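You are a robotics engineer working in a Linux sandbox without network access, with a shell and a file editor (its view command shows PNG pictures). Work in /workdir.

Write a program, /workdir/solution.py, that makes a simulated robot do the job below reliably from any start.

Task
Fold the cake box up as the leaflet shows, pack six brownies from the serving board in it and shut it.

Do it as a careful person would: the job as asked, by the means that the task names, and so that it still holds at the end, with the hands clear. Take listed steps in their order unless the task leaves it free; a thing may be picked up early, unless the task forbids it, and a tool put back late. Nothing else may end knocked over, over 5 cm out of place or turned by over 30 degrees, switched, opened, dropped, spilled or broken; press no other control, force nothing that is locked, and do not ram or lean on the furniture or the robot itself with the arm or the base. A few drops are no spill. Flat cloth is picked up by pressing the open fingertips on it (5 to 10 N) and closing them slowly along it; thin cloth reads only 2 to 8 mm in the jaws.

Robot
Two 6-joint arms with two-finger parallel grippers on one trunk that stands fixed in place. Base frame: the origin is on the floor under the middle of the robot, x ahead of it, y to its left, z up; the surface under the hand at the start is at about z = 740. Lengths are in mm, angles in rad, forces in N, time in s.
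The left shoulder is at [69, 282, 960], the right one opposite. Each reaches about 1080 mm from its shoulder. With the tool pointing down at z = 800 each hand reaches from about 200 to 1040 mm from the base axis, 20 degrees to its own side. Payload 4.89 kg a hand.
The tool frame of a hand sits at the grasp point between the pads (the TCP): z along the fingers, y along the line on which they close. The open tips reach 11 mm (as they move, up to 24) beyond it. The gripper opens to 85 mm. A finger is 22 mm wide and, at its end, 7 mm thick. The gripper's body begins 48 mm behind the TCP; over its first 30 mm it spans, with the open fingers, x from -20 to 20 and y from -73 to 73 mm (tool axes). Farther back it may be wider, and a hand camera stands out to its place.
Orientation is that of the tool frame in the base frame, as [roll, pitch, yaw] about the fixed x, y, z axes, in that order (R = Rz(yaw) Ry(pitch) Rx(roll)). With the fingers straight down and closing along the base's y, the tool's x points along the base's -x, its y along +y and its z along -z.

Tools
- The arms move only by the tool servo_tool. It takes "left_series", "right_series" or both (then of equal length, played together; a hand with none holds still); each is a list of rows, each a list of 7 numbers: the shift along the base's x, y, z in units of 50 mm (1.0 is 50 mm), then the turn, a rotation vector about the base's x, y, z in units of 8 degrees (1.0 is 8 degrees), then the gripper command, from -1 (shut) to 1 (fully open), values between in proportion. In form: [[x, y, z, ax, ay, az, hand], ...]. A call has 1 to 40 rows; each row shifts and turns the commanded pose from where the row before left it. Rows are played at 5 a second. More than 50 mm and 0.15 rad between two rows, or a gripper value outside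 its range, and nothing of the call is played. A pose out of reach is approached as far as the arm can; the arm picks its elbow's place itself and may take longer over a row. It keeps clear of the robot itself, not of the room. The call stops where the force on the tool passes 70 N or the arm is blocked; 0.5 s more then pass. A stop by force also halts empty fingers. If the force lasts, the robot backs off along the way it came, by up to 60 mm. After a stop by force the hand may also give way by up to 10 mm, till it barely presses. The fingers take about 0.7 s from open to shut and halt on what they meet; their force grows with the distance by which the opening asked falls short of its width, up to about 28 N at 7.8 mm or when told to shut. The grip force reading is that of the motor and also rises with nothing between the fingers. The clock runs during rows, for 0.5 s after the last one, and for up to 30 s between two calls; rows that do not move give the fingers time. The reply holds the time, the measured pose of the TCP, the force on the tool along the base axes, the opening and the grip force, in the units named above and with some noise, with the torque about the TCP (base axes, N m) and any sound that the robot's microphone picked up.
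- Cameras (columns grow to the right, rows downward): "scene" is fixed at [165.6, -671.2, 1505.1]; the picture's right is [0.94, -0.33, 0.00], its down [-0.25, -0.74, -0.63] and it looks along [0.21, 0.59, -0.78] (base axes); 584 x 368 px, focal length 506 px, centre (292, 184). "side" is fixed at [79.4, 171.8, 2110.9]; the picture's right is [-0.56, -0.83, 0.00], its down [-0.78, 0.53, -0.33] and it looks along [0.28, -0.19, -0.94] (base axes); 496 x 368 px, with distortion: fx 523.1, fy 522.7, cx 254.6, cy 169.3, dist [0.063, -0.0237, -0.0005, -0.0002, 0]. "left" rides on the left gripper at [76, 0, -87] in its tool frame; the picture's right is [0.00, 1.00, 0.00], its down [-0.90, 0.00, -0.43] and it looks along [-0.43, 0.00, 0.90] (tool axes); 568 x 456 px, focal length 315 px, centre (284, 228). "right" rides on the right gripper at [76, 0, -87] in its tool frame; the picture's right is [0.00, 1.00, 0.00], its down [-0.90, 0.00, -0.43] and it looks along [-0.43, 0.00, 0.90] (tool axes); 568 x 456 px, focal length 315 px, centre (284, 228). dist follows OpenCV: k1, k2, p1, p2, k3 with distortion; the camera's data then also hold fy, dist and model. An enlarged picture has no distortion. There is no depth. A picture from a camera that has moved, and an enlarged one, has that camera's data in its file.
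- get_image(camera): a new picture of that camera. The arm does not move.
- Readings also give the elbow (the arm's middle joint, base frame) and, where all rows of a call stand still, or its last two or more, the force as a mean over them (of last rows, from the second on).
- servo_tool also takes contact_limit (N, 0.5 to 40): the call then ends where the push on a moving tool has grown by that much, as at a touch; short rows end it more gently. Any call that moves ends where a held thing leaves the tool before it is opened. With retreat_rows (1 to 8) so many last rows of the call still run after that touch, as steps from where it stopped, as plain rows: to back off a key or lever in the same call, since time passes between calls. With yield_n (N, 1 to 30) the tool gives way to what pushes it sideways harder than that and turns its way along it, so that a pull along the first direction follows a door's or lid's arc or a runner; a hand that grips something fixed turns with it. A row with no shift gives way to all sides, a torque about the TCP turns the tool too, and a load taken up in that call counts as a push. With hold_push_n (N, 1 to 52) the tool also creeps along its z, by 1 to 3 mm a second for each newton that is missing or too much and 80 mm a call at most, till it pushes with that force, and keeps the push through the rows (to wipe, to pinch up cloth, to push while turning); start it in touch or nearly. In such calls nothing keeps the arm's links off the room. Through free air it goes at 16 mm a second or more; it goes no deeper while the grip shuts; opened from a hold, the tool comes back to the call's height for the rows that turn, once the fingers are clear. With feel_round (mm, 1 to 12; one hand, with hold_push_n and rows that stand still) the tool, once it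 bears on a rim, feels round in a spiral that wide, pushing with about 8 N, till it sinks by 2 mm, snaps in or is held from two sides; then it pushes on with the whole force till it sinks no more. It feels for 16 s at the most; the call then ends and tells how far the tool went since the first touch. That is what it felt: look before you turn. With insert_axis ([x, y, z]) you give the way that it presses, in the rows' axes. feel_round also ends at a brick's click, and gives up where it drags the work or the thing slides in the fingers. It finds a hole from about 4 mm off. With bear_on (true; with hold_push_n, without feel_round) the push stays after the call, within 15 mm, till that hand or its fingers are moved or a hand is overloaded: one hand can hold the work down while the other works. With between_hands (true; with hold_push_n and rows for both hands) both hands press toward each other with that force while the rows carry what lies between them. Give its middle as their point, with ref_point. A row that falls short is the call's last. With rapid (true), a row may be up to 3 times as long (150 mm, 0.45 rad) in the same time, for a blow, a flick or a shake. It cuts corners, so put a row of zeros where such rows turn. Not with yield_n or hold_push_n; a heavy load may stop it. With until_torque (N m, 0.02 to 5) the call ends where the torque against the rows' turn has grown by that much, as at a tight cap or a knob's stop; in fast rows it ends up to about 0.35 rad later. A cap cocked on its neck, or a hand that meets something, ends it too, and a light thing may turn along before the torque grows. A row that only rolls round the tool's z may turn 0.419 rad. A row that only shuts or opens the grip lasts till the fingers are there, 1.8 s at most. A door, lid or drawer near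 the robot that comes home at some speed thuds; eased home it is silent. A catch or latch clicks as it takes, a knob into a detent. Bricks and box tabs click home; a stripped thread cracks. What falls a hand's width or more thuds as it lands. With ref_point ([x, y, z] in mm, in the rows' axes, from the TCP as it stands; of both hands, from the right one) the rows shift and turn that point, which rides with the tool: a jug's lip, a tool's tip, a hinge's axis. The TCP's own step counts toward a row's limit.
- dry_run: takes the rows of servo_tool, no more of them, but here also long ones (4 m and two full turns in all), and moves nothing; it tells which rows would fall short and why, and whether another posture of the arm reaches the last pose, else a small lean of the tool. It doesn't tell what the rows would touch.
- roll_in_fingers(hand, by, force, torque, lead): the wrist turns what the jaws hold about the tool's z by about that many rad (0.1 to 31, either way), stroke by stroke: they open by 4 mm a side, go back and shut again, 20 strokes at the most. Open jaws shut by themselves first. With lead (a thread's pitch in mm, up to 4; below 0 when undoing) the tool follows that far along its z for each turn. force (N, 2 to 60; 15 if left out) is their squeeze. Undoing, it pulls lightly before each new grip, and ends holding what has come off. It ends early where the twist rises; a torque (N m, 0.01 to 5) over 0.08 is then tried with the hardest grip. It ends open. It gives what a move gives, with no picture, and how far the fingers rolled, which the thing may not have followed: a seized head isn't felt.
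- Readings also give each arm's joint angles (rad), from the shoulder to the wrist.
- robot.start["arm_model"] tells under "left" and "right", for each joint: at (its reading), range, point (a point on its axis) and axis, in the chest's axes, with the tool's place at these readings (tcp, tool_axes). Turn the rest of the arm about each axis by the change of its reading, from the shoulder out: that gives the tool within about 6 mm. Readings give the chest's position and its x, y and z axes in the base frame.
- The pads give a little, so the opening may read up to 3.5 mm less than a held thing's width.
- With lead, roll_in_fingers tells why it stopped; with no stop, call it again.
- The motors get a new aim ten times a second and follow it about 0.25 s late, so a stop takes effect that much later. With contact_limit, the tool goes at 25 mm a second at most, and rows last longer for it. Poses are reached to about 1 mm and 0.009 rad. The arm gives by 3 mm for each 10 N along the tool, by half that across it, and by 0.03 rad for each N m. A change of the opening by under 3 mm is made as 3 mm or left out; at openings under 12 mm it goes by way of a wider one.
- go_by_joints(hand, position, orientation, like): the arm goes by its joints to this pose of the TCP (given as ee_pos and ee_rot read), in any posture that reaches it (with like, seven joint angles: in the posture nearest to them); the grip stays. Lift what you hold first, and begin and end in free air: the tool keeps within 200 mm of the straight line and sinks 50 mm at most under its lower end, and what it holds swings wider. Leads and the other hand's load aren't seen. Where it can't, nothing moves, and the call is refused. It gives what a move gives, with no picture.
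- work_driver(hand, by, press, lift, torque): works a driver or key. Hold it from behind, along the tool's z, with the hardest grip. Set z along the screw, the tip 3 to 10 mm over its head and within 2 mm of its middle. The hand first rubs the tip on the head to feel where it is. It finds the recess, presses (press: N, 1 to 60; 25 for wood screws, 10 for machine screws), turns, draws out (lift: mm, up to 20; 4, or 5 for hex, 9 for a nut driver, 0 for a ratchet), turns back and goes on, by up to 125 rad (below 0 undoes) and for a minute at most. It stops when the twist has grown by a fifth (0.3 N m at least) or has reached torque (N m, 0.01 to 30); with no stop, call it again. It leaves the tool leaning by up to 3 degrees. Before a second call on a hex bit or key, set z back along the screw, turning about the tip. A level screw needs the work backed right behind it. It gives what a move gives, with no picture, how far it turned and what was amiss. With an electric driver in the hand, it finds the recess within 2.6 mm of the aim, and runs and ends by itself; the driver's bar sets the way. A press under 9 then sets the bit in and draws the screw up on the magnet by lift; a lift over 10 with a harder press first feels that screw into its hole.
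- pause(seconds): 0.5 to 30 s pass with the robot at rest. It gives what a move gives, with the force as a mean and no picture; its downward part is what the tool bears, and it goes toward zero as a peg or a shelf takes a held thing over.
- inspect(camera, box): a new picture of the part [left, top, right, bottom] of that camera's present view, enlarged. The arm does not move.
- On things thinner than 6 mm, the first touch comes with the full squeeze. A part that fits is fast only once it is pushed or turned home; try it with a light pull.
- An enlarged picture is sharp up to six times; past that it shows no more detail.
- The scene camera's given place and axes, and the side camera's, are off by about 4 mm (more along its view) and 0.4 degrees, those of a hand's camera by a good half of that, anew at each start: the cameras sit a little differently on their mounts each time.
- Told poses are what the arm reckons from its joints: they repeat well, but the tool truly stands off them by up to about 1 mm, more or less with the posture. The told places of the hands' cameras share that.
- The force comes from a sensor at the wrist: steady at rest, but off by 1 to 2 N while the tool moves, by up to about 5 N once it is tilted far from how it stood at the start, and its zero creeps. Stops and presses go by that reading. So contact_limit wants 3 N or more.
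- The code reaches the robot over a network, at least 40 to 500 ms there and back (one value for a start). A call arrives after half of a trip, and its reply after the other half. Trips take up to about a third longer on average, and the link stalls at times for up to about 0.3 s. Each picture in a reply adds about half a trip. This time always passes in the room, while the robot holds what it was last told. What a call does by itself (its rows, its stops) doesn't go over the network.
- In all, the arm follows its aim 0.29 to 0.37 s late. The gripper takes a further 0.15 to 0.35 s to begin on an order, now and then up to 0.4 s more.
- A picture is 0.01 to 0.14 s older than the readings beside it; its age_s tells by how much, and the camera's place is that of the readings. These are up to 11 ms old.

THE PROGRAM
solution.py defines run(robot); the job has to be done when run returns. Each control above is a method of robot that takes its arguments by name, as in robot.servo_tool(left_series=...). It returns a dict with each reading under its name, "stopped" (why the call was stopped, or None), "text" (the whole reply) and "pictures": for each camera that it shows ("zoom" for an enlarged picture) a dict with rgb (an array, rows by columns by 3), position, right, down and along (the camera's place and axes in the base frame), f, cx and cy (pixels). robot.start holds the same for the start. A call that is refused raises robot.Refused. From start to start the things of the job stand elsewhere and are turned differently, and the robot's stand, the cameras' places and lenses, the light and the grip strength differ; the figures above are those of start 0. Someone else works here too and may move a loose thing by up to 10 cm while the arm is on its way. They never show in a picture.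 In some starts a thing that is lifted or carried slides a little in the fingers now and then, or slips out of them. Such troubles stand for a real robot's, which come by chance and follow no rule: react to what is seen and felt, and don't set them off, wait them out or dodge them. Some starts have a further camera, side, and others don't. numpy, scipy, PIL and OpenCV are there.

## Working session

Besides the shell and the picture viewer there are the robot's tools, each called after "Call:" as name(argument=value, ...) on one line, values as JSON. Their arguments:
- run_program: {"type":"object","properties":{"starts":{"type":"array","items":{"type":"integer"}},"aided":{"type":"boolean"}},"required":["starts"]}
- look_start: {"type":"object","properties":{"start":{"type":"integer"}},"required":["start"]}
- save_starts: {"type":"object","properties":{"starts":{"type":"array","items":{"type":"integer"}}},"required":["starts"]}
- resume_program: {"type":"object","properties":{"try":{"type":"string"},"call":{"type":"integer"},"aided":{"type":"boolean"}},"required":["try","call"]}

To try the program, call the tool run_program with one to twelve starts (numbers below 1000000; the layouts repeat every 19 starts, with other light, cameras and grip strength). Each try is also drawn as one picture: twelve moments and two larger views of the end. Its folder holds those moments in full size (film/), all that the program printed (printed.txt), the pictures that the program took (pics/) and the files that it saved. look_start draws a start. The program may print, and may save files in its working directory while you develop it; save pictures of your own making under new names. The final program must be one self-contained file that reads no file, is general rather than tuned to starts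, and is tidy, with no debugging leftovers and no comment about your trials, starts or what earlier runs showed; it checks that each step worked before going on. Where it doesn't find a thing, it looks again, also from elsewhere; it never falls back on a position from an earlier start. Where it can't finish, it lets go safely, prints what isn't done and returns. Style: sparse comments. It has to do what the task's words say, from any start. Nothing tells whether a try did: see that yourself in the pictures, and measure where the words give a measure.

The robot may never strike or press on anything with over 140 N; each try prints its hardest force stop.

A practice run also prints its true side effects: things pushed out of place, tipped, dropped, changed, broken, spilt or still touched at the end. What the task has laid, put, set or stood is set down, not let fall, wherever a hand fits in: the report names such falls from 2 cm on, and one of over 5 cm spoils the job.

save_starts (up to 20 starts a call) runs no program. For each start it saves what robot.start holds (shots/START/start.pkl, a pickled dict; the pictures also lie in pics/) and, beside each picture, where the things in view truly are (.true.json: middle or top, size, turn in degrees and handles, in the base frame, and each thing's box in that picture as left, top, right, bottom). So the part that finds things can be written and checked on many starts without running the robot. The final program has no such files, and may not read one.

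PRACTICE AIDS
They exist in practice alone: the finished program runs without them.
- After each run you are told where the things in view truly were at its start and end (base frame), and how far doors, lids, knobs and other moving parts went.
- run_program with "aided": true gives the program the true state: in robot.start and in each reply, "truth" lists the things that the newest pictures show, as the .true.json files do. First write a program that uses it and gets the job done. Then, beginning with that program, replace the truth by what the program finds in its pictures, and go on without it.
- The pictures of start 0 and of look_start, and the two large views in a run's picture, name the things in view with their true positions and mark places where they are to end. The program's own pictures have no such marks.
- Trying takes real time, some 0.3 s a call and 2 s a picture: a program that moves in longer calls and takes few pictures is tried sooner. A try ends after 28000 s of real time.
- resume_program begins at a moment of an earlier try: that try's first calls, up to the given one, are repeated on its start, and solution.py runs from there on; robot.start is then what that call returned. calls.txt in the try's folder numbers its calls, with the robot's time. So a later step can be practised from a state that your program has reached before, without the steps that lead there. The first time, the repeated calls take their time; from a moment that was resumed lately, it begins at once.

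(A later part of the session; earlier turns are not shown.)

```bash
cd /workdir/dev; cat p2.py
```

```text
# ---------------------------------------------------------------- the job


class FrontPlane:
    """Poses of the hand by points (u, z), where u is measured out from the front wall's hinge."""

    def __init__(self, box, x=0):
        self.frame = box.shifted(x, FRONT_HINGE)

    def pose(self, u, z, lean=0, opening=0):
        return self.frame.pose([0, -u, z], opening, lean)

    def at_crease(self, wall, lean, off, opening=0):
        """The fingertips `off` short of the crease at the top of the wall, which stands at the angle `wall`."""
        return self.pose(*polar(WALL, wall) + (0, CARD / 2) + polar(off, 90 + lean), lean, opening)

    def astride(self, inner, outer):
        return self.frame.jaws(*((-u, z) for u, z in (inner, outer)))

    def from_outside(self, outer, opening=84, slant=130):
        return self.astride(outer + polar(opening, slant), outer)

    def from_inside(self, lean, opening):
        """The outer finger leaning over the top of the upright wall."""
        outer = (0, 41) + polar(26, lean - 90)
        return self.astride(outer - polar(opening, lean), outer)


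class Job:
    """`front` is the hand at the box's front end, `rear` the one at its lid."""

    SPOTS = [(x, y) for y in (-29, 31) for x in (46, 0, -46)]

    def __init__(self, robot):
        self.robot, readings = robot, dict(robot.start)
        self.hands = [Hand(robot, name, readings) for name in ("left", "right")]
        self.hands[0].other, self.hands[1].other = self.hands[::-1]
        self.front = self.rear = self.box = self.board = None
        self.headroom = 70

    # Looking

    def scene(self):
        return View(self.robot.get_image(camera="scene")["pictures"]["scene"])

    def rest_pose(self, hand):
        """High up and near the hand's shoulder, swung out from the box."""
        shoulder = hand.arm.points[0]
        heading = bearing(self.box.origin - shoulder) + 35 * np.sign(shoulder[1])
        return self.box.pose([*self.box.from_base(shoulder + [*polar(400, heading), 0])[:2], 300])

    def step_aside(self, hand):
        hand.travel(self.rest_pose(hand), self.headroom)

    def look(self, hand, y, x=-5, height=210, turn=0):
        """A view of a place from above, or aslant where the arm is too short for that."""
        toward = unit([*self.box.from_base(hand.arm.points[0])[:2] - (x, y), 0])
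        poses = [self.box.pose([x, y, height] + toward * height * sin(lean), 0, lean, toward, [*polar(1, turn), 0])
                 for lean in (0, 8, 16, 24, 32)]
        hand.travel(max(poses, key=lambda pose: hand.ease([pose])), self.headroom)
        return hand.view()

    def locate(self, hand, edges, y):
        """Find the box anew by some of its edges. Returns the view in which it was found."""
        for x, height in ((-5, 210), (-45, 280), (35, 280)):
            view = self.look(hand, y, x, height)
            frame, _, seen = fit([view], self.box, edges)
            if firmness(edges, seen) < 8:
                frame = search([view, self.scene()], edges, self.box, 130, range(-45, 46, 3))[1]
                frame, _, seen = fit([view], frame, edges)
            if firmness(edges, seen) >= 8:
                self.box = frame
                return view
        raise Stuck("the box is not to be seen")

    def lies_flat(self, view, edges):
        return find_edges(view, self.box, edges, 2)[0].mean() > 0.4

    def survey(self):
        views = [View(self.robot.start["pictures"][camera]) for camera in ("scene", "left", "right")]
        for turn in (0, 40, -40):
            if turn:
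                for hand in self.hands:
                    hand.move((hand.aim[0] + UP * 50, rotation(UP * np.radians(turn)) @ hand.aim[1], 0))
                views = [self.scene()] + [hand.view() for hand in self.hands]
            score, blank = search(views, BLANK, Frame(600, 0, 0), 420, range(0, 360, 3))
            brownies = [found.origin for view in views for found in find_brownies(view, lambda _: BOARD_HEIGHT)]
            if score > 0.3 and brownies:
                break
        else:
            raise Stuck("the blank and the brownies are not to be seen")
        side = -np.sign(blank.from_base(np.median(brownies, 0))[0])
        self.box = Frame(*blank.origin[:2], blank.heading, side)
        self.front, self.rear = self.hands if side > 0 else self.hands[::-1]

        views = []
        for hand in self.hands:
            hand.travel(self.rest_pose(hand), 300)
        for hand, y in ((self.rear, 110), (self.front, 30)):
            self.step_aside(hand.other)
            views += self.calibrate(hand, y)
        self.find_board(views)

    def calibrate(self, hand, y):
        """Find how the hand's camera really sits, from views of the blank with the wrist turned."""
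        for _ in range(3):
            views = [self.locate(hand, BLANK, y)]
            views += [self.look(hand, y, turn=turn) for turn in (45, -45)]
            frame, error, _ = fit(views, self.box, BLANK, calibrate=True)
            if sum(firmness(BLANK, find_edges(view, frame, BLANK, 2)[0]) >= 8 for view in views) >= 2:
                self.box, hand.camera_error = frame, error
                return views
        raise Stuck("the views of the blank do not agree")

    def find_board(self, views):
        """The frame of the row of brownies."""
        places = []
        for extra in (None, (-90, -60), (-90, 80), (-20, 0)):
            if extra:
                views = [self.look(self.front, extra[1], extra[0], 280)]
            for view in views:
                for found in find_brownies(view, lambda _: BOARD_HEIGHT):
                    if all(np.linalg.norm(found.origin - place) > 30 for place in places):
                        places.append(found.origin)
            lines = [Frame(*a[:2], bearing(b - a)) for a in places for b in places if a is not b]
            row = max(([p for p in places if abs(line.from_base(p)[0]) < 15] for line in lines), key=len, default=[])
            if len(row) >= 6:
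                break
        if len(row) < 4:
            raise Stuck("the serving board is not to be seen")
        middle = np.mean(row, 0)
        heading = bearing(np.linalg.svd(row - middle)[2][0])
        self.board = Frame(*middle[:2], self.box.heading + wrap(heading - self.box.heading, 180), self.box.side)

    # Holding and bending

    def holding(self, x, y, toward, lean=33, level=CARD):
        """The closed fingers on the card, leaning out of the other hand's way."""
        return self.box.pose([x, y, level], 0, lean, toward, np.cross(toward, UP) * np.sign(toward[1]))

    def hold(self, hand, pose, force):
        hand.travel(raised(pose, 55))
        if hand.move(raised(pose, 9), step=5, contact_limit=5) or not hand.touch(raised(pose, -6)):
            hand.let_go()
            return False
        hand.press(force)
        return True

    def hold_and_locate(self, hand, edges, x, y, toward, force):
        """Pin the box down, then have the other hand see where it lies."""
        for _ in range(3):
            self.step_aside(hand.other)
            before, held = self.box, self.hold(hand, self.holding(x, y, toward), force)
            self.locate(hand.other, edges, -70 if hand is self.rear else 130)
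            if held and np.linalg.norm(self.box.to_base([x, y, 0]) - before.to_base([x, y, 0])) < 12:
                return
            hand.let_go()
        raise Stuck("the box could not be held down")

    def beside(self, hinge, out, camera=NEAR, level=0):
        """Poses by (r, z) that put the narrow side of the closed fingers at r out from a hinge."""
        return lambda r, z: self.box.pose(hinge + out * (r + FINGER) + UP * (z + level), camera=camera)

    def camera_side(self, hand, *places):
        """The side, front or back, on which the camera suits the arm better when the hand is turned across."""
        return max((BACK, -BACK), key=lambda camera: hand.ease([self.box.pose(p, camera=camera) for p in places]))

    def fold_panel(self, hand, hinge, out, width, tail, times=1, camera=NEAR):
        """Raise a flat panel by friction on its edge, then bend it on through the points of `tail`."""
        at = self.beside(hinge, out, camera)
        hand.travel(at(width + 6, 5))
        idle = hand.force()
        on_table = hand.touch(at(width + 6, -5))
        if on_table:
            at = self.beside(hinge, out, camera, hand.tip()[2] - TABLE)
        low = 0.3 if on_table else -5
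        # The first stroke slips off, but leaves the edge high enough for the second.
        hand.move(at(width + 6, low), at(width, low), at(width - 10, low - 0.3),
                  *(at(width * cos(a) - 11, width * sin(a)) for a in (6, 12, 18, 24)),
                  at(width + 6, 0.45 * width), at(width + 6, 0.6), step=3.5)
        hand.move(at(width + 1, 0.5), at(width - 7, 0), *self.arc(at, width, range(12, 61, 6)),
                  at(0, 0.68 * width), step=3)
        risen = (hand.force() - idle) @ self.box.axes @ out > 2
        for _ in range(times if risen else 0):
            hand.move(*(at(*point) for point in tail), step=4, rest=2)
            hand.move(*(at(*point) for point in tail[::-1]), at(14, 0.7 * width), step=8)
        hand.move(at(25, 0.75 * width), at(25, 70), step=10)
        return risen

    @staticmethod
    def arc(at, width, angles):
        return [at(width * cos(a) - 7 * min(1, (90 - a) / 50), width * (sin(a) - 0.1) - 1.5) for a in angles]

    # The steps

    def fold_side(self, s):
        edges = np.r_[FRONT, SLOTS, LID, BACK_WALL, side_outline(-1)]

        def roles(end):
            """The working hand, the middle of the hinge for it, and the place and lean of the other hand."""
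            return (self.rear if end > 0 else self.front, NEAR * SIDE_HINGE * s + BACK * 15 * end,
                    (-42 * s, -30 * end, -BACK * 0.9 * end - NEAR * 0.3 * s))

        def ease(hand, hinge, hold):
            at = self.beside(hinge, NEAR * s)
            return hand.ease([at(SIDE_WIDTH + 6, 70), at(SIDE_WIDTH + 6, 0), at(-28, 10)], self.holding(*hold))

        hand, hinge, hold = max(map(roles, (-1, 1)), key=lambda plan: ease(*plan))
        self.hold_and_locate(hand.other, edges, *hold, 50)
        for _ in range(3):
            risen = self.fold_panel(hand, hinge, NEAR * s, SIDE_WIDTH,
                                    [(-10, 27), (-21, 26), (-27, 19), (-28, 10)], 4)
            view = self.locate(hand, edges, -70 if hand is self.front else 130)
            if risen and not self.lies_flat(view, side_outline(s)):
                hand.other.let_go()
                return
        raise Stuck("a side did not come up")

    def work_place(self):
        """A place beside the board, with room for a finger between, where both arms work at ease."""
        front, rear = self.front, self.rear

        def ease(box):
            corners = [box.pose([x, -105, z]) for x, z in ((135, 70), (135, 10), (-135, 10))]
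            return min(0.55, front.ease([*corners, FrontPlane(box).from_outside((60, 8))], self.rest_pose(rear)),
                       rear.ease([box.pose([-135, 105, 70]), box.pose([0, 335, 0]),
                                  *(box.pose([0, 312, z], 0, 35) for z in (40, 150))], self.rest_pose(front)))

        reach = (-10, -190) if self.box.side > 0 else (0, -50)
        return max((self.board.shifted(BOARD_WIDTH / 2 + 36 + SIDE_HINGE + SIDE_WIDTH, y)
                    for y in np.linspace(*reach, 10)), key=ease)

    def slide_blank(self):
        """Take the blank by its raised side and draw it to the work place."""
        goal, grip = self.work_place(), [SIDE_HINGE, 0, 16]
        edges = np.r_[FRONT, SLOTS, LID, side_outline(-1)]
        hand, camera = max(((hand, camera) for hand in self.hands for camera in (-BACK, BACK)), key=lambda plan: plan[0].ease(
            [frame.pose(grip, camera=plan[1]) for frame in (self.box, goal)], self.rest_pose(plan[0].other)))
        self.step_aside(hand.other)
        for _ in range(4):
            self.locate(hand, edges, 30)
            turn, shift = wrap(goal.heading - self.box.heading), goal.origin - self.box.origin
            if abs(turn) < 2 and np.linalg.norm(shift) < 6:
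                return
            frames = [self.box]
            for k in np.linspace(0, 1, 9):
                frame = Frame(*(self.box.origin + k * shift)[:2], self.box.heading + k * turn, goal.side)
                gap = self.board.from_base(frame.to_base(BLANK[:, :3]))[:, 0].min() - BOARD_WIDTH / 2
                origin = frame.origin + self.board.axes[:, 0] * max(0, 15 - gap)
                frames.append(Frame(*origin[:2], frame.heading, goal.side))
            hand.travel(self.box.pose([SIDE_HINGE + 3, 0, 60], 40, camera=camera))
            if not hand.move(self.box.pose(np.add(grip, NEAR * 3), 40, camera=camera), step=5, contact_limit=5):
                hand.move(self.box.pose(grip, camera=camera), step=1, rest=4)
                hand.move(*(frame.pose(grip, camera=camera) for frame in frames), step=8, rest=2)
                hand.move(hand.offset(0, 24), rest=3)
                self.box = goal
            hand.move(hand.offset(UP * 50), step=15)
        raise Stuck("the blank could not be drawn clear of the board")

    def fold_sides(self):
        self.fold_side(1)
        self.slide_blank()
        self.fold_side(-1)

    def fold_ear(self, hand, s, end):
        """Sweep a finger round the ear's hinge, from outside the wall to well inside it."""
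        way = [(135, 92), (125, 104)]
        for a in (*range(-10, 160, 20), 160):
            along, across = np.array([-sin(a), cos(a)]), np.array([cos(a), sin(a)])
            way.append(EAR_HINGE + 28 * along + (1.5 + np.abs(across) @ [FINGER, 8]) * across)
        back = [point for point in way[::-1] if point[1] < EAR_HINGE + 16][:5]

        def at(point, z=12):
            return self.box.pose([s * point[0], end * point[1], z])

        hand.travel(at(way[0]))
        hand.move(*map(at, way), step=6)
        hand.move(*map(at, back), at(back[-1], 70), step=10)
        if end < 0:
            # The ear has drawn its side outward; the side has to stand upright for the front wall.
            at = self.beside(NEAR * SIDE_HINGE * s - BACK * 50, NEAR * s)
            hand.travel(at(24, 27))
            hand.move(at(-2, 27), at(15, 27), at(15, 70), step=6)

    def ear_is_out(self, view, s, end):
        """Card shows in the corner over which the unfolded ear stands, or no fluted edge where it is to be."""
        corner = self.box.patch(s * np.arange(90, 105, 2), end * np.arange(102, 121, 2), 0)
        ear = self.box.shifted(s * SIDE_HINGE, end * EAR_HINGE, -8.5 * s * end * self.box.side)
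        light = np.log(view.sample(view.rgb, ear.patch(-s * np.arange(6, 31), end * np.arange(-1, 8), 39)).sum(2))
        flutes = np.median(np.abs(light[:, 6:] + light[:, :-6] - 2 * light[:, 3:-3]), 1).max()
        return (view.sample(view.card_map(), corner) > 0.6).mean() > 0.3 or flutes < 0.09

    def fold_ears(self):
< truncated lines 296-320 >
... a in range(5, 41, 5)),
                  at(92, 48), at(90, 1), step=4)
        hand.move(at(83, 1), at(80, 4), at(76, 14), at(70, 24), at(66, 28), step=4, rest=1)
        hand.move(at(90, 26), at(95, 70), step=8)

    def crease_front(self):
        """Bend the crease at the wall's top far over, with the jaws as a splint on the crease next to it."""
        hand = self.front
        for _ in range(3):
            self.lift_front_edge()
            plane = max((FrontPlane(self.box, x) for x in (0, 40, -40)), key=lambda plane: min(
                0.6, hand.ease([plane.from_outside((88, 8)), plane.at_crease(3, 38, 4)])))
            hand.move(plane.from_outside((88, 50)), plane.from_outside((88, 8)), rest=2)
            if not hand.move(*map(plane.from_outside, ((50, 8), (41, 12), (32, 15))), step=4, contact_limit=12):
                hand.move(plane.from_outside((30, 21), 40), plane.from_outside((30, 25), 20), step=1.5, rest=2)
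                hand.move(plane.at_crease(40, -50, -1, 8), plane.at_crease(40, -50, -1), step=1, rest=4)
                if hand.read("gripper_width") > 1.5:
                    break
            hand.move(plane.from_outside((88, 25)), plane.from_outside((88, 50)), step=8)
        else:
            raise Stuck("the front wall did not come up")
        hand.move(*(plane.at_crease(40, lean, -1) for lean in range(-45, 1, 5)),
                  *(plane.at_crease(wall, 0, 0) for wall in (30, 20, 10, 3)), step=3)
        hand.move(*(plane.at_crease(3, lean, lean / 10) for lean in range(2, 39, 4)), rest=2)
        hand.move(*(plane.at_crease(wall, 32 - wall / 4, 5) for wall in range(10, 61, 10)),
                  plane.at_crease(45, 10, 5), step=4)
        hand.move(hand.offset(0, 50), rest=3)
        hand.move(plane.pose(25, 100, 0, 64), step=15)

    def roll_front(self):
        """One finger raises the front wall, the other rolls the inner wall over the ears till its tabs click in."""
        hand, plane = self.front, FrontPlane(self.box)
        self.crease_front()
        hand.clicks = 0
        for attempt in range(3):
            hand.move(plane.from_outside((85, 60), 84, 145), rest=3)
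            hand.move(*map(plane.from_outside, ((48, 9), (30, 11), (18, 19), (1, 27))), step=5)
            # Past upright, the wall would push the ears in under the inner wall.
            for inner, outer in (((-30, 47), (1, 24)), ((-29, 37), (1, 21)), ((-27, 27), (0, 19))):
                hand.move(plane.astride(inner, outer), step=3, rest=3)
            # Closing aslant lifts the tabs over the floor; they spring into their slots as the jaws open.
            lean = 19 + 3 * attempt
            hand.move(plane.from_inside(8, 31), step=1, rest=3)
            for opening in (30, 25, 20, 15, 10):
                hand.move(plane.from_inside(lean, opening), step=1, rest=3)
            hand.move(plane.from_inside(lean, 24), plane.pose(-3.5, 19, 0, 30), step=1, rest=3)
            hand.move(plane.pose(-3.5, 70, 0, 30), step=15)
            hand.move(plane.pose(-5, 70), rest=4)
            hand.move(plane.pose(-5, 30), step=3, contact_limit=20)
            hand.move(plane.pose(-5, 90), step=15)
            if hand.clicks >= 2:
                self.rear.let_go()
                return
        raise Stuck("the tabs did not click into their slots")

    def fold_back_wall(self):
        """Hold the back wall down and tip the tray up against it."""
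        hand = self.front
        self.hold_and_locate(self.rear, RIM, 0, 110, BACK, 30)

        def place(angle, gap=-4):
            y, z = (BACK_HINGE, 1.5) + polar(174.6 + gap, 180 - angle) + polar(24, 90 - angle)
            return [0, y - FINGER, z]

        camera = self.camera_side(hand, *map(place, (0, 45, 90)))

        def at(*where):
            return self.box.pose(place(*where), camera=camera)

        hand.travel(at(0, 12))
        idle = hand.force()
        hand.move(*map(at, range(0, 91, 5)), step=8)
        bent = np.linalg.norm(hand.force() - idle) > 2
        hand.move(*map(at, range(80, 39, -10)), at(40, 25), step=8)
        hand.move(self.box.pose([0, -60, 220], camera=camera))
        self.rear.let_go(step=2)
        self.rear.move(self.rear.offset(UP * 10), step=2)
        self.rear.move(self.rear.offset(self.box.axes @ [0, 60, 120]), step=15)
        self.headroom = 170
        if not bent:
            raise Stuck("the back wall was not folded")

    def fold_lid(self):
        """Press the lid back on the table, which tips the tray up, and fold its wings and flap."""
        front, rear = self.front, self.rear

        def on_lid(angle):
            return self.box.pose([0, *(BACK_HINGE, 7) + polar(78, angle)], 0, 33, -BACK)

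        self.step_aside(rear)
        front.move(self.box.pose([0, 100, 160], 0, 33, -BACK), on_lid(50))
        front.move(*map(on_lid, (35, 25, 15, 5)), step=5)
        if not front.touch(front.offset(UP * -17)):
            raise Stuck("the lid could not be held down")
        front.press(50)
        wing = [(-8, 21), (-17, 20), (-23, 15), (-26, 9), (-28, -1)]
        panels = [(wing_outline(s), NEAR * WING_HINGE * s + BACK * 220, NEAR * s, WING_WIDTH, wing) for s in (-1, 1)]
        panels.append((FLAP, BACK * FLAP_HINGE, BACK, FLAP_WIDTH, [(-1, 20)]))
        self.locate(rear, LID, 290)
        for edges, hinge, out, width, tail in panels:
            camera = self.camera_side(rear, hinge + out * 50, hinge) if edges is FLAP else NEAR
            if not any(self.fold_panel(rear, hinge, out, width, tail, 1, camera) for _ in range(3)):
                raise Stuck("a wing or the flap did not come up")
        self.step_aside(rear)
        front.let_go(step=4)
        front.move(*map(on_lid, (25, 35, 45)), self.box.pose([0, 90, 130], 0, 33, -BACK), step=6)
        # The lid may outweigh the tray and leave it tipped up.
        front.move(self.box.pose([0, 40, 130]))
        front.move(self.box.pose([0, 40, CARD + 3]), step=5, contact_limit=4)
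        front.move(self.box.pose([0, 40, 130]), step=20)

    def floor(self, point):
        """The level of what lies under a point."""
        if (np.abs(self.box.from_base(point)[:2]) < SIDE_HINGE).all():
            return CARD
        on_board = (np.abs(self.board.from_base(point)[:2]) < (BOARD_WIDTH / 2, BOARD_LENGTH / 2)).all()
        return BOARD_HEIGHT if on_board else 0

    def pack_one(self, brownie, spot):
        def at(place, z, opening, lean):
            """The hand square to a brownie's place, with the fingers closing about along the box."""
            heading = self.box.heading + wrap(place.heading - self.box.heading, 90)
            return Frame(*place.origin[:2], heading, self.box.side).pose(
                [-5 * sin(lean), 0, z + FINGER * sin(lean)], opening, lean, NEAR)

        def ease(hand, lean):
            poses = [at(brownie, 90, 52, lean), at(brownie, 10, 52, lean), at(goal, 70, 46, lean)]
            return hand.ease(poses, self.rest_pose(hand.other)) - lean / 100

        goal = self.box.shifted(*spot)
        hand, lean = max(((hand, lean) for hand in (self.front, self.rear) for lean in (0, 16)), key=lambda plan: ease(*plan))
        self.step_aside(hand.other)
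        over = at(brownie, 90, 52, lean)
        inward = unit((hand.arm.points[0] - over[0]) * (1, 1, 0))
        hand.travel((over[0] + inward * 80 + UP * 80, *over[1:]), self.headroom)
        hand.move(over, rest=2)
        seen = [b for b in find_brownies(hand.view(), self.floor) if np.linalg.norm(b.origin - brownie.origin) < 30]
        if not seen:
            return hand
        brownie, level = seen[0], self.floor(seen[0].origin)
        hand.move(at(brownie, level + 35, 52, lean))
        if hand.move(at(brownie, level + 5, 52, lean), step=5, contact_limit=4):
            hand.move(hand.offset(UP * 40))
            return hand
        # Cake dents easily: close in small steps, and only till the fingers bear on it.
        hand.move(*(at(brownie, level + 5, opening, lean) for opening in (46, 42, 38, 34.5)), rest=4)
        while hand.read("grasp_force") < 0.6 and hand.aim[2] > 26:
            hand.move(hand.offset(0, hand.aim[2] - 3.1), rest=4)
        opening = hand.aim[2]
        x, y, _ = self.box.from_base(brownie.origin)
        way = [brownie] + ([self.box.shifted(np.sign(x) * 140, spot[1])] if y > 60 else []) + [goal]
        hand.move(*(at(place, 53, opening, lean) for place in way), step=20, rest=1)
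        hand.move(at(goal, CARD + 5.3, opening, lean), step=3, rest=2, contact_limit=4)
        hand.move(hand.offset(0, 46), rest=3)
        hand.move(hand.offset(UP * 60), step=20)
        return hand

    def loose_brownies(self, view):
        """The brownies in a view that are neither on a spot in the box nor among other people's things."""
        def loose(place):
            x, y, _ = self.board.from_base(place)
            gaps = np.linalg.norm(self.box.from_base(place)[:2] - np.array(self.SPOTS), axis=1)
            return abs(y) < BOARD_LENGTH / 2 + 110 and x > -130 and gaps.min() > 9

        return [brownie for brownie in find_brownies(view, self.floor) if loose(brownie.origin)]

    def seek_brownies(self):
        middle = self.box.from_base(self.board.origin)[1]
        for x, y in ((-135, middle), (-135, middle - 150), (-135, middle + 150), (30, -150), (130, 50), (30, 200)):
            hand = max((self.front, self.rear),
                       key=lambda hand: hand.ease([self.box.pose([x, y, 170])], self.rest_pose(hand.other)))
            self.step_aside(hand.other)
            found = self.loose_brownies(self.look(hand, y, x))
            if found:
                return found
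        raise Stuck("no more brownies are to be seen")

    def pack(self):
        hand, waiting = self.front, []
        for _ in range(14):
            view = self.locate(hand, RIM, 0)
            free = [spot for spot in self.SPOTS if not self.filled(view, spot)]
            if not free:
                return
            strays = [brownie for brownie in self.loose_brownies(view) if self.floor(brownie.origin) == CARD]
            waiting = waiting or strays or self.seek_brownies()
            waiting.sort(key=lambda brownie: self.box.from_base(brownie.origin)[1])
            hand = self.pack_one(strays[0] if strays else waiting.pop(0), free[0])
        raise Stuck("not all brownies could be packed")

    def filled(self, view, spot):
        top = self.box.patch(*np.add.outer(spot, np.arange(-12, 13, 3)), CARD + BROWNIE_HEIGHT)
        return view.sample(view.brownie_map().astype(np.float32), top).mean() > 0.5

    def tuck_in(self):
        """The rear hand swings the lid over and backs the box up; the front hand steers the flap in."""
        front, rear = self.front, self.rear
        back_hinge, lid_hinge = np.array([BACK_HINGE, 1.5]), np.array([BACK_HINGE, 1.5 + WALL])

        def on_lid(angle, along, off):
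            return lid_hinge + polar(along, angle) + polar(off, angle - 90)

        def finger(tip, opening=0, lean=35):
            """One fingertip's inner corner at `tip`, the other on the side to which the hand leans."""
            return self.box.pose([0, *tip + np.sign(lean) * polar(opening / 2, -lean)], opening, lean)

        def on_corner(gap, flap, squeeze=0, off=0):
            """One finger on the lid, which stands `gap` open, the other on the flap, bent by `flap`."""
            hinge = on_lid(180 - gap, LID_LENGTH, off)
            return self.box.jaws(on_lid(180 - gap, LID_LENGTH - 30, off + 1.5),
                                 hinge + polar(18, 180 - gap + flap) + polar(1.5 - squeeze, 90 - gap + flap))

        self.step_aside(rear)
        if not self.hold(front, self.holding(0, -77, -BACK, 42, 46), 25):
            raise Stuck("the box could not be held by its front wall")
        rear.move(finger((312, 150)), finger((312, 40)))
        rear.move(*(finger(back_hinge + polar(185, a) + (8 * a / 90, 0)) for a in range(10, 91, 4)), step=12)
        rear.move(*(finger(on_lid(a, 190 - a / 2, 8)) for a in range(94, 123, 4)), step=8)
        rear.move(*(finger(on_lid(a, along, off), opening) for a, along, off, opening in (
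            (128, 120, 7, 20), (134, 105, 6, 45), (140, 88, 4, 70), (146, 72, 3, 82), (149, 60, 2, 82))), step=5)
        front.move(*(front.offset(self.box.axes @ shift) for shift in ((0, 0, 30), (0, -30, 38), (0, -60, 86))), step=8)
        front.move(front.aim, rest=2)
        front.aim = (*front.measured(), 0)
        # The rear hand's second finger now stands behind the back wall and keeps the box in place.
        rear.move(self.box.jaws(on_lid(156, 60, 1.5), (95, 25)), self.box.jaws(on_lid(158, 60, 1.5), (87, 25)), step=3)
        front.move(on_corner(22, 35, 0, 50), on_corner(22, 35, 0, 10), rest=2)
        front.move(on_corner(21, 35), on_corner(20, 50), step=3)
        for pose in ((19, 75, 2), (18, 103, 5), (13, 103, 5), (9, 103, 5)):
            front.move(on_corner(*pose), step=2, rest=2)
        front.move(finger(on_lid(171, 133, 1.5), 60, -5), step=3, rest=2)
        front.move(finger(on_lid(180, 133, -0.5), 60, -5), step=2, rest=2)
        front.move(front.offset(UP * 42), step=4)
        rear.move(self.box.jaws(on_lid(158, 60, 1.5), (100, 25)), step=6)
        rear.move(rear.offset(UP * 80), step=6)
        self.step_aside(rear)

    def is_shut(self):
        """No brownie shows from above, and from behind the lid is seen to end short of the front wall."""
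        view = self.look(self.front, 0)
        if any(self.filled(view, spot) for spot in self.SPOTS):
            return False
        self.step_aside(self.front)
        self.rear.travel(self.box.pose([-40, 150, 110], 0, 35), self.headroom)
        view = self.rear.view()
        self.step_aside(self.rear)
        lines = self.box.patch(np.arange(-70, 71, 4), np.arange(-92, -65), 43)
        profile = np.median(np.log(view.sample(view.rgb, lines)), 1)
        return np.abs(profile[3:] - profile[:-3]).max() > 0.18

    def shut(self):
        for _ in range(3):
            self.tuck_in()
            if self.is_shut():
                return
            self.locate(self.front, RIM, 0)
        raise Stuck("the lid did not stay shut")

    def steps(self):
        return [("finding the things", self.survey), ("the sides", self.fold_sides), ("the ears", self.fold_ears),
                ("the front wall", self.roll_front), ("the back wall", self.fold_back_wall),
                ("the lid's wings and flap", self.fold_lid), ("packing", self.pack), ("shutting", self.shut)]


def run(robot):
    job = Job(robot)
    steps = job.steps()
    for done, (_, step) in enumerate(steps):
        try:
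            step()
        except (Stuck, robot.Refused) as trouble:
            for hand in job.hands:
                with suppress(Stuck, robot.Refused):
                    hand.withdraw()
            print(f"Stopped, as {trouble}. Not done: {', '.join(name for name, _ in steps[done:])}.")
            return
    print("The box is folded, packed with six brownies and shut.")
```

```bash
cd /workdir/dev; cat dbg.py mk.py x_pk.py x_tr.py; echo ----; cat x_roll.py; ls /workdir/runs | tail -20; sed -n 294,322p p2.py
```

```text
# ---- harness
np.set_printoptions(precision=1,suppress=True,linewidth=220)
import builtins
LOGF=open('log.txt','w')
def print(*a):
    builtins.print(*a,file=LOGF,flush=True)
    if VERBOSE or str(a[0])[:4] in('FAIL','LAST'): builtins.print(*a)
VERBOSE=False
SH={'left':'L','right':'R','side':'s','front':'f','back':'b','ear':'e','wall':'w','top':'top','inner':'in','lid':'lid','wing':'wg','flap':'flap'}
class Spy:
    def __init__(s,robot,n): s.r=robot; s.n=n; s.start=dict(robot.start); s.Refused=robot.Refused; s.T={}; s.now={}; s.br=[]; s.note(robot.start); s.maxf=0
    def note(s,r):
        t=r.get('truth')
        if t:
            s.now={o['name']:o for o in t}; s.T.update(s.now); s.br=[o for o in t if o['name']=='brownie']
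        s.last=r; s.t=r.get('time',s.__dict__.get('t',0))
    def __getattr__(s,k):
        def f(**a):
            r=getattr(s.r,k)(**a); s.n+=1; s.note(r)
            if r.get('stopped') and 'as much as was asked' not in r['stopped']: print('  STOP',s.n,r['stopped'][:110])
            for h in re.findall(r'heard:.*',r.get('text','')): print('  ',s.n,h[:60])
            return r
        return f
    def angles(s): return ' '.join('%s=%.0f'%(''.join(SH[w] for w in k[9:].split()),v['now']) for k,v in sorted(s.now.items()) if 'now' in v and 'cake' in k and abs(v['now'])>.5)
    def err(s,F):
        b=s.T.get('cake box')
        if not b: return ''
        c=np.array([*b['centre'][:2],740.]); d=F.from_base(c)[:2]+[0,86.6*(cos(b['tilt'])-1)]
        return '%s %.1f'%(d,wrap(b['yaw']+90-F.heading))
def after(cls,name,fn):
    old=getattr(cls,name)
    def new(self,*a,**k):
        r=old(self,*a,**k); fn(self,r,*a); return r
    setattr(cls,name,new)
after(Job,'locate',lambda j,r,h,e,y:print('  loc',j.robot.n,h.name[0],j.robot.err(j.box),'f%.0f'%firmness(e,find_edges(r,j.box,e,2)[0]),j.robot.angles()))
after(Job,'calibrate',lambda j,r,h,y:print('  cal',h.name[0],h.camera_error[:3],np.degrees(h.camera_error[3:])*10,j.robot.err(j.box)))
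after(Job,'fold_panel',lambda j,r,*a:print('  panel',j.robot.n,r,j.robot.angles()))
after(Job,'fold_ear',lambda j,r,*a:print('  ear',j.robot.n,j.robot.angles()))
def fr(F): return (round(float(F.origin[0]),2),round(float(F.origin[1]),2),round(float(F.heading),2),int(F.side))
def state(j): return dict(box=fr(j.box),board=fr(j.board),headroom=j.headroom,err=[np.round(h.camera_error,5).tolist() for h in j.hands],aim=[[np.round(h.aim[0],2).tolist(),np.round(Rotation.from_matrix(h.aim[1]).as_rotvec(),5).tolist(),round(float(h.aim[2]),1)] for h in j.hands])
def run(robot):
    import traceback,json
    spy=Spy(robot,RESUME['call'] if RESUME else 0)
    if RESUME: spy.start.update(spy.pause(seconds=0.5)); spy.start['arm_model']=RESUME['arm']
    j=Job(spy)
    if RESUME:
        j.box,j.board,j.headroom=Frame(*RESUME['box']),Frame(*RESUME['board']),RESUME['headroom']
        j.front,j.rear=j.hands if j.box.side>0 else j.hands[::-1]
        for h,e in zip(j.hands,RESUME['err']): h.camera_error=np.array(e)
        for h,a in zip(j.hands,RESUME['aim'] or []): h.aim=(np.array(a[0]),rotation(a[1]),a[2])
    S={}
    try:
        for k,(name,step) in enumerate(j.steps()):
            if FIRST<=k<=LAST:
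                step(); print('LAST' if k==LAST else 'DONE',k,name,'call',spy.n,'t%.0f'%spy.t,spy.angles()); S[k+1]=dict(state(j),call=spy.n,arm=spy.start['arm_model'])
    except Exception as e:
        print('FAIL',repr(e),'call',spy.n,spy.angles(),[(f.name,f.lineno) for f in traceback.extract_tb(e.__traceback__) if f.name not in('new','run')])
    json.dump(S,open('state.json','w'))
"""mk.py last [run first] [extra.py]: build solution.py with harness"""
import sys,json,glob
a=sys.argv[1:]; at=[int(x[1:]) for x in a if x[0]=='@']; a=[x for x in a if x[0]!='@']; extra=[x for x in a if x.endswith('.py')]; a=[x for x in a if x not in extra]
last=int(a[0]); R=None; first=0
if len(a)>1:
    d=glob.glob("/workdir/runs/%03d_start%s"%(int(a[1].split(":")[0]),(a[1].split(":")+["*"])[1]))[0]; first=int(a[2]); R=json.load(open(glob.glob(d+'/**/state.json',recursive=True)[0]))[a[2]]; print(d.split('/')[-1],'call',R['call'])
if at: R['call']=at[0]; R['aim']=None
src=''.join(open('/workdir/dev/'+f).read() for f in ['p1.py','p2.py','dbg.py']+extra)+'\nFIRST,LAST,RESUME=%r,%r,%r\n'%(first,last,R)
compile(src,'s','exec'); open('/workdir/solution.py','w').write(src)
TRACE=[]
def pack(s):
    h=s.front
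    def go(b,seq):
        F=Frame(b[0],b[1],s.box.heading+wrap(b[2]-s.box.heading,90),s.box.side)
        at=lambda z,o:F.pose([0,0,z],o)
        h.travel(at(60,52),100); h.move(at(13,52),step=8,rest=1); out=[]
        for o in seq:
            n=s.robot.n; h.move(at(13,o),rest=5 if o<44 else 3)
            if o<44:
                v=[[h.read('gripper_width'),h.read('grasp_force')]]
                for _ in range(2): h.force(); v.append([h.read('gripper_width'),h.read('grasp_force')])
                out.append('%g:w%.1f g%.1f'%(o,*np.mean(v,0)))
        h.move(at(13,52),rest=3); h.move(at(70,52)); print('LAST',' | '.join(out))
    go((671,-136,-132),[41,38,35,32,44,38,35,44,38,35,32,29,44,38,35,44,38,35,32,29,26,44,38,35,32])
    go((620,-187,-139),[34.5,52]*12)
Job.pack=pack

def _tr(h,r,*a):
    import sys
    f=sys._getframe(2)
    if f.f_code.co_name in TRACE:
        j=f.f_locals['self']; q=j.box.from_base(h.tip()); F=h.read('contact_force')@j.box.axes
        print('   ',h.robot.n,h.name[0],q,'w%.1f g%.1f'%(h.read('gripper_width'),h.read('grasp_force')),np.round(F),h.robot.angles())
after(Hand,'move',_tr)
----
TRACE=['roll_front','crease_front','pack_one','tuck_in']
_e=Job.ear_is_out
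def _eo(s,view,sg,end):
    corner = s.box.patch(sg * np.arange(90, 105, 2), end * np.arange(102, 121, 2), 0)
    lines = s.box.shifted(sg * SIDE_HINGE, end * EAR_HINGE, -8.5 * sg * end * s.box.side).patch(-sg * np.arange(6, 31), end * np.arange(-1, 8), 39)
    light = np.log(view.sample(view.rgb, lines).sum(2))
    flutes = np.median(np.abs(light[:, 6:] + light[:, :-6] - 2 * light[:, 3:-3]), 1).max()
    print('  earcheck',sg,end,'%.2f %.2f'%((view.sample(view.card_map(), corner) > 0.6).mean(),flutes))
    return _e(s,view,sg,end)
Job.ear_is_out=_eo
_h=Job.hold_and_locate
def _hl(s,hand,edges,*a):
    _h(s,hand,edges,*a)
    if len(a)==4 and a[3] in(25,40):
        for sg in(1,-1): s.ear_is_out(s._view,sg,-1 if hand is s.rear else 1)
Job.hold_and_locate=_hl
after(Job,'locate',lambda j,r,*a:setattr(j,'_view',r))
after(Hand,'view',lambda h,r,*a:setattr(Job,'_last',r))
def _shut(s,r):
    lines = s.box.patch(np.arange(-70, 71, 4), np.arange(-92, -65), 43)
    profile = np.median(np.log(s._last.sample(s._last.rgb, lines)), 1)
    print('  shut?',r,'%.2f'%np.abs(profile[3:] - profile[:-3]).max())
after(Job,'is_shut',_shut)
_lf=Job.lies_flat
def _lf2(s,view,edges):
    print('  flat? %.2f'%find_edges(view, s.box, edges, 2)[0].mean()); return _lf(s,view,edges)
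Job.lies_flat=_lf2
_n=Spy.note
def _note(s,r):
    old=s.__dict__.get('allb'); _n(s,r)
    b=s.now.get('cake box')
    if b and r.get('truth'):
        c=np.array(b['centre'][:2])
        if old is not None and np.linalg.norm(c-old)>12: print('  boxmove',s.n,old,c)
        s.allb=c
    for line in r.get('text','').split('\n'):
        if 'someone' in line.lower() or 'slip' in line.lower(): print('  TEXT',s.n,line[:150])
Spy.note=_note
068_start28
069_start25
070_start25
071_start25
072_start25
073_start25
074_start25
075_start25
076_start25
077_start25
078_start25
079_start25
080_start25
083_start26
084_start29
084_start30
084_start31
084_start32
084_start35
084_start37

    def fold_ears(self):
        for hand, end, edges, wall, y, force in ((self.rear, 1, LID, BACK_WALL, -45, 25),
                                                 (self.front, -1, np.r_[FRONT, SLOTS], FRONT_WALL, 50, 40)):
            self.hold_and_locate(hand.other, edges, 0, y, -BACK * end, force)
            out = (-end, end)
            for _ in range(3):
                for s in out:
                    self.fold_ear(hand, s, end)
                view = self.locate(hand, np.r_[edges, wall], 130 if end > 0 else -70)
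                out = [s for s in out if self.ear_is_out(view, s, end)]
                if not out:
                    break
            else:
                raise Stuck("an ear did not turn in")
            if hand is self.rear:
                self.front.let_go()

    def lift_front_edge(self):
        """Stroke the inner wall's edge upward, till it stays high enough for a finger to pass under it."""
        hand = self.front
        camera = self.camera_side(hand, [0, -190, 0], [0, -150, 30])
        at = self.beside(BACK * FRONT_HINGE, -BACK, camera)
        hand.travel(at(90, 5))
        if hand.touch(at(90, -5)):
            at = self.beside(BACK * FRONT_HINGE, -BACK, camera, hand.tip()[2] - TABLE)
        hand.move(at(90, 0.3), at(76, 0), *(at(*polar(76 - 0.15 * a, a)) for a in range(5, 41, 5)),
                  at(92, 48), at(90, 1), step=4)
        hand.move(at(83, 1), at(80, 4), at(76, 14), at(70, 24), at(66, 28), step=4, rest=1)
```

```bash
cd /workdir/runs; ls 084_start37 084_start37/pics | head -80; sed -n 280,310p 084_start37/calls.txt | cut -c1-260; tail -60 084_start37/log.txt | cut -c1-260
```

```text
084_start37:
calls.txt
film
film.png
log.txt
pics
printed.txt
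solution.py
state.json

084_start37/pics:
000_left.json
000_left.png
000_right.json
000_right.png
000_scene.json
000_scene.png
000_side.json
000_side.png
007_right.json
007_right.png
009_right.json
009_right.png
012_right.json
012_right.png
016_left.json
016_left.png
018_left.json
018_left.png
021_left.json
021_left.png
031_left.json
031_left.png
055_left.json
055_left.png
061_left.json
061_left.png
072_left.json
072_left.png
081_left.json
081_left.png
102_left.json
102_left.png
112_right.json
112_right.png
121_right.json
121_right.png
131_left.json
131_left.png
145_left.json
145_left.png
201_left.json
201_left.png
219_right.json
219_right.png
257_left.json
257_left.png
260_left.json
260_left.png
264_left.json
264_left.png
274_left.json
274_left.png
278_left.json
278_left.png
288_left.json
288_left.png
292_left.json
292_left.png
301_left.json
301_left.png
305_left.json
305_left.png
315_left.json
315_left.png
319_left.json
319_left.png
329_left.json
329_left.png
333_left.json
280 768.3 s get_image
281 770.0 s servo_tool
282 772.6 s servo_tool
283 774.4 s servo_tool
284 774.5 s get_image
285 775.7 s servo_tool
286 777.7 s servo_tool
287 780.2 s servo_tool
288 782.2 s servo_tool
289 783.9 s servo_tool
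290 788.2 s servo_tool
291 792.4 s servo_tool
292 794.4 s servo_tool
293 795.8 s servo_tool
294 798.0 s servo_tool
295 798.0 s get_image
296 799.8 s servo_tool
297 802.0 s servo_tool
298 802.0 s get_image
299 803.8 s servo_tool
300 806.0 s servo_tool
301 806.1 s get_image
302 807.8 s servo_tool
303 810.8 s servo_tool
304 810.9 s get_image
305 812.6 s servo_tool
306 816.0 s servo_tool
307 816.0 s get_image
308 817.7 s servo_tool
309 820.3 s servo_tool
310 820.4 s get_image
    220 l [-201.3 -158.5   45. ] w52.4 g0.0 [-0.  0.  0.] fw=89 inw=96 Lfe=90 Ls=88 wtop=83
    221 l [-200.9 -158.3   14.6] w52.4 g0.0 [-0.  0.  0.] fw=89 inw=96 Lfe=90 Ls=88 wtop=83
    222 l [-201.1 -158.2   15. ] w35.3 g2.0 [0. 1. 0.] fw=89 inw=96 Lfe=90 Ls=88 wtop=83
    223 l [ 45.2 -29.4  54.3] w35.3 g1.7 [-1.  0. -0.] fw=89 inw=96 Lfe=90 Ls=88 Rbe=82 Rfe=90 Rs=89 wtop=83
    224 l [ 44.8 -29.8  10. ] w35.3 g1.5 [-0. -0.  0.] fw=89 inw=96 Lfe=90 Ls=88 Rbe=82 Rfe=90 Rs=89 wtop=83
    225 l [ 45.  -29.8  11. ] w46.1 g0.1 [-0. -0.  0.] fw=89 inw=96 Lfe=90 Ls=88 Rbe=82 Rfe=90 Rs=89 wtop=83
    226 l [ 45.2 -29.4  70.3] w46.1 g0.1 [-1.  0. -0.] fw=89 inw=96 Lfe=90 Ls=88 Rbe=82 Rfe=90 Rs=89 wtop=83
  loc 228 l [-0.5 -1.4] -0.1 f27 fw=89 inw=96 Lbe=82 Lfe=90 Ls=88 Rfe=90 Rs=89 wtop=83
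    231 l [-200.6  -87.7   88. ] w52.0 g0.1 [ 0. -0. -0.] fw=89 inw=96 Lbe=82 Lfe=90 Ls=88 Rfe=90 wtop=83
    233 l [-200.3  -86.7   41.6] w52.0 g0.0 [-0. -0.  0.] fw=89 inw=96 Lbe=82 Lfe=90 Ls=88 Rfe=90 wtop=83
    234 l [-200.4  -86.6   11.5] w52.0 g0.1 [-0. -0.  0.] fw=89 inw=96 Lbe=82 Lfe=90 Ls=88 Rfe=90 wtop=83
  STOP 235 stopped in row 8 (left hand): the held thing left the tool; the commanded pose is now the measured one
    235 l [-200.2  -86.7   11.9] w35.3 g0.7 [ 0. -0.  0.] fw=89 inw=96 Lbe=82 Lfe=90 Ls=88 Rfe=90 wtop=83
    236 l [  0.  -28.9  52.7] w35.3 g0.9 [-1. -0. -0.] fw=89 inw=96 Lfe=90 Ls=88 Rbe=82 Rfe=90 Rs=89 wtop=83
    237 l [  0.  -28.8   7.5] w35.3 g0.3 [ 0. -0.  0.] fw=89 inw=96 Lfe=90 Ls=88 Rbe=82 Rfe=90 Rs=89 wtop=83
    238 l [  0.  -28.8   8.5] w46.1 g0.1 [ 0. -0.  0.] fw=89 inw=96 Lfe=90 Ls=88 Rbe=82 Rfe=90 Rs=89 wtop=83
    239 l [  0.1 -29.2  69. ] w46.1 g0.1 [ 0. -0. -0.] fw=89 inw=96 Lfe=90 Ls=88 Rbe=82 Rfe=90 Rs=89 wtop=83
  loc 241 l [-0.6 -1.2] -0.1 f28 fw=89 inw=96 Lbe=82 Lfe=90 Ls=88 Rfe=90 Rs=89 wtop=83
    244 l [-200.1  -15.1   89.2] w52.4 g0.1 [ 0. -0.  0.] fw=89 inw=96 Lbe=82 Lfe=90 Llidwg=93 Ls=88 wtop=83
    246 l [-200.1  -14.1   42.9] w52.4 g0.2 [-0. -0. -0.] fw=89 inw=96 Lbe=82 Lfe=90 Llidwg=93 Ls=88 wtop=83
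    247 l [-199.8  -14.2   13. ] w52.4 g0.1 [ 0.  0. -0.] bw=32 fw=89 inw=96 Lbe=82 Lfe=90 Ls=88 wtop=83
    248 l [-199.7  -14.    12.6] w35.3 g0.9 [-0. -0.  0.] bw=32 fw=89 inw=96 Lbe=82 Lfe=90 Ls=88 wtop=83
    249 l [-46.  -29.3  52.5] w35.3 g1.4 [-0. -0. -0.] fw=89 inw=96 Lbe=82 Lfe=90 Ls=88 Rfe=90 Rs=89 wtop=83
    250 l [-46.2 -29.1   7.7] w35.3 g1.5 [-0. -0. -0.] fw=89 inw=96 Lbe=82 Lfe=90 Ls=88 Rfe=90 Rs=89 wtop=83
    251 l [-46.2 -29.1   8.7] w46.1 g0.1 [-0. -0.  0.] fw=89 inw=96 Lbe=82 Lfe=90 Ls=88 Rfe=90 Rs=89 wtop=83
    252 l [-46.2 -29.   68.4] w46.1 g0.0 [ 0. -0. -0.] fw=89 inw=96 Lbe=82 Lfe=90 Ls=88 Rfe=90 Rs=89 wtop=83
  loc 254 l [-0.4 -1. ] -0.1 f29 fw=89 inw=96 Lbe=82 Lfe=90 Ls=88 Rfe=90 Rs=89 wtop=83
    257 l [-190.6   57.1   88.9] w52.0 g0.1 [-0.  0.  0.] bw=32 Lbe=82 Lfe=90 Llidwg=93 Ls=88 lid=-1
    259 l [-190.3   57.5   42. ] w52.0 g0.1 [-0. -0.  0.] bw=32 Lbe=82 Lfe=90 Llidwg=93 Ls=88 lid=-1
    260 l [-190.4   57.6   12.5] w52.0 g0.0 [-0.  0.  0.] bw=32 Lbe=82 Lfe=90 Llidwg=93 Ls=88 lid=-1
    261 l [-190.3   57.8   12.2] w34.7 g1.3 [-0. -0.  0.] bw=32 Lbe=82 Lfe=90 Llidwg=93 Ls=88 lid=-1
    262 l [45.6 30.1 52.4] w34.7 g1.9 [-0.  0. -0.] bw=32 fw=89 inw=96 Lbe=82 Rbe=82 Rfe=90 Rs=89 wtop=83
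    263 l [45.6 30.1  7.1] w34.7 g1.7 [-1. -1.  0.] bw=32 fw=89 inw=96 Lbe=82 Rbe=82 Rfe=90 Rs=89 wtop=83
    264 l [45.5 30.2  8.1] w46.1 g0.0 [-0. -0. -0.] bw=32 fw=89 inw=96 Lbe=82 Rbe=82 Rfe=90 Rs=89 wtop=83
    265 l [45.7 30.5 68.1] w46.1 g0.1 [-0.  0. -0.] bw=32 fw=89 inw=96 Lbe=82 Rbe=82 Rfe=90 Rs=89 wtop=83
  loc 267 l [-0.4 -1.3] -0.1 f28 fw=89 inw=96 Lbe=82 Lfe=90 Ls=88 Rfe=90 Rs=89 wtop=83
    270 l [-190.3  128.2   88.7] w52.4 g0.0 [ 0. -0. -0.] bw=32 Lbe=82 Llidwg=93 Ls=88 lid=-1 lidflap=47
    272 l [-189.2  128.9   42.3] w52.4 g0.0 [-0. -0.  0.] bw=32 Lbe=82 Llidwg=93 Ls=88 lid=-1 lidflap=47
    273 l [-189.5  128.7   12.1] w52.4 g0.0 [ 0. -0. -0.] bw=32 Lbe=82 Llidwg=93 Ls=88 lid=-1 lidflap=47
    274 l [-189.4  128.7   12.1] w35.3 g1.1 [ 0. -0.  0.] bw=32 Lbe=82 Llidwg=93 Ls=88 lid=-1 lidflap=47
    275 l [-0.1 29.6 52.6] w35.3 g1.1 [-0. -0. -0.] bw=32 fw=89 inw=96 Lbe=82 Ls=88 Rbe=82 Rs=89 wtop=83
    276 l [ 0.1 30.   7.2] w35.3 g1.5 [-1. -0.  0.] bw=32 fw=89 inw=96 Lbe=82 Ls=88 Rbe=82 Rs=89 wtop=83
    277 l [ 0.1 30.   8.2] w46.1 g0.0 [-0.  0.  0.] bw=32 fw=89 inw=96 Lbe=82 Ls=88 Rbe=82 Rs=89 wtop=83
    278 l [-0.2 29.5 68. ] w46.1 g0.0 [-0. -0. -1.] bw=32 fw=89 inw=96 Lbe=82 Ls=88 Rbe=82 Rs=89 wtop=83
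  loc 280 l [-0.4 -1.4] -0.1 f30 fw=89 inw=96 Lbe=82 Lfe=90 Ls=88 Rfe=90 Rs=89 wtop=83
    283 l [-189.8  199.4   88.2] w52.0 g0.1 [ 0. -0. -0.] bw=32 Lbe=82 Llidwg=93 Ls=88 lid=-1 lidflap=47
    285 l [-188.8  199.7   42.1] w52.0 g0.1 [-0.  0.  0.] bw=32 Lbe=82 Llidwg=93 Ls=88 lid=-1 lidflap=47
    286 l [-189.   199.5   11.8] w52.0 g0.2 [-0.  0.  0.] bw=32 Lbe=82 Llidwg=93 Ls=88 lid=-1 lidflap=47
  STOP 287 stopped in row 8 (left hand): the held thing left the tool; the commanded pose is now the measured one
    287 l [-189.3  199.6   11.2] w34.4 g0.1 [-0.  0.  0.] bw=32 Lbe=82 Llidwg=93 Ls=88 lid=-1 lidflap=47
  STOP 288 stopped in row 5 (left hand): the held thing left the tool; the commanded pose is now the measured one
    288 l [-189.3  199.6   11.4] w32.0 g0.1 [-0.  0.  0.] bw=32 Lbe=82 Llidwg=93 Ls=88 lid=-1 lidflap=47
  STOP 289 stopped in row 5 (left hand): the held thing left the tool; the commanded pose is now the measured one
    289 l [-189.3  199.6   10.7] w29.5 g1.0 [-0. -0. -0.] bw=32 Lbe=82 Llidwg=93 Ls=88 lid=-1 lidflap=47
    290 l [-46.1  30.7  53.2] w28.4 g0.1 [-0.  0. -0.] bw=32 fw=89 inw=96 Lbe=82 Lfe=90 Ls=88 Rbe=82 wtop=83
    291 l [-46.   30.8   8.3] w28.4 g0.1 [-0. -0.  0.] bw=32 fw=89 inw=96 Lbe=82 Lfe=90 Ls=88 Rbe=82 wtop=83
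    292 l [-46.1  30.8   9.8] w46.8 g0.2 [-0. -0.  0.] bw=32 fw=89 inw=96 Lbe=82 Lfe=90 Ls=88 Rbe=82 wtop=83
    293 l [-45.8  30.9  69.2] w46.8 g0.0 [-0. -0. -0.] bw=32 fw=89 inw=96 Lbe=82 Lfe=90 Ls=88 Rbe=82 wtop=83
  loc 295 l [-0.8 -1.4] -0.1 f33 fw=89 inw=96 Lbe=82 Lfe=90 Ls=88 Rfe=90 Rs=89 wtop=83
FAIL Stuck('no more brownies are to be seen') call 313 bw=32 Lbe=82 Llidwg=93 lid=-1 lidflap=47 Rbe=82 Rlidwg=93 Rs=89 [('pack', 997), ('seek_brownies', 987)]
```

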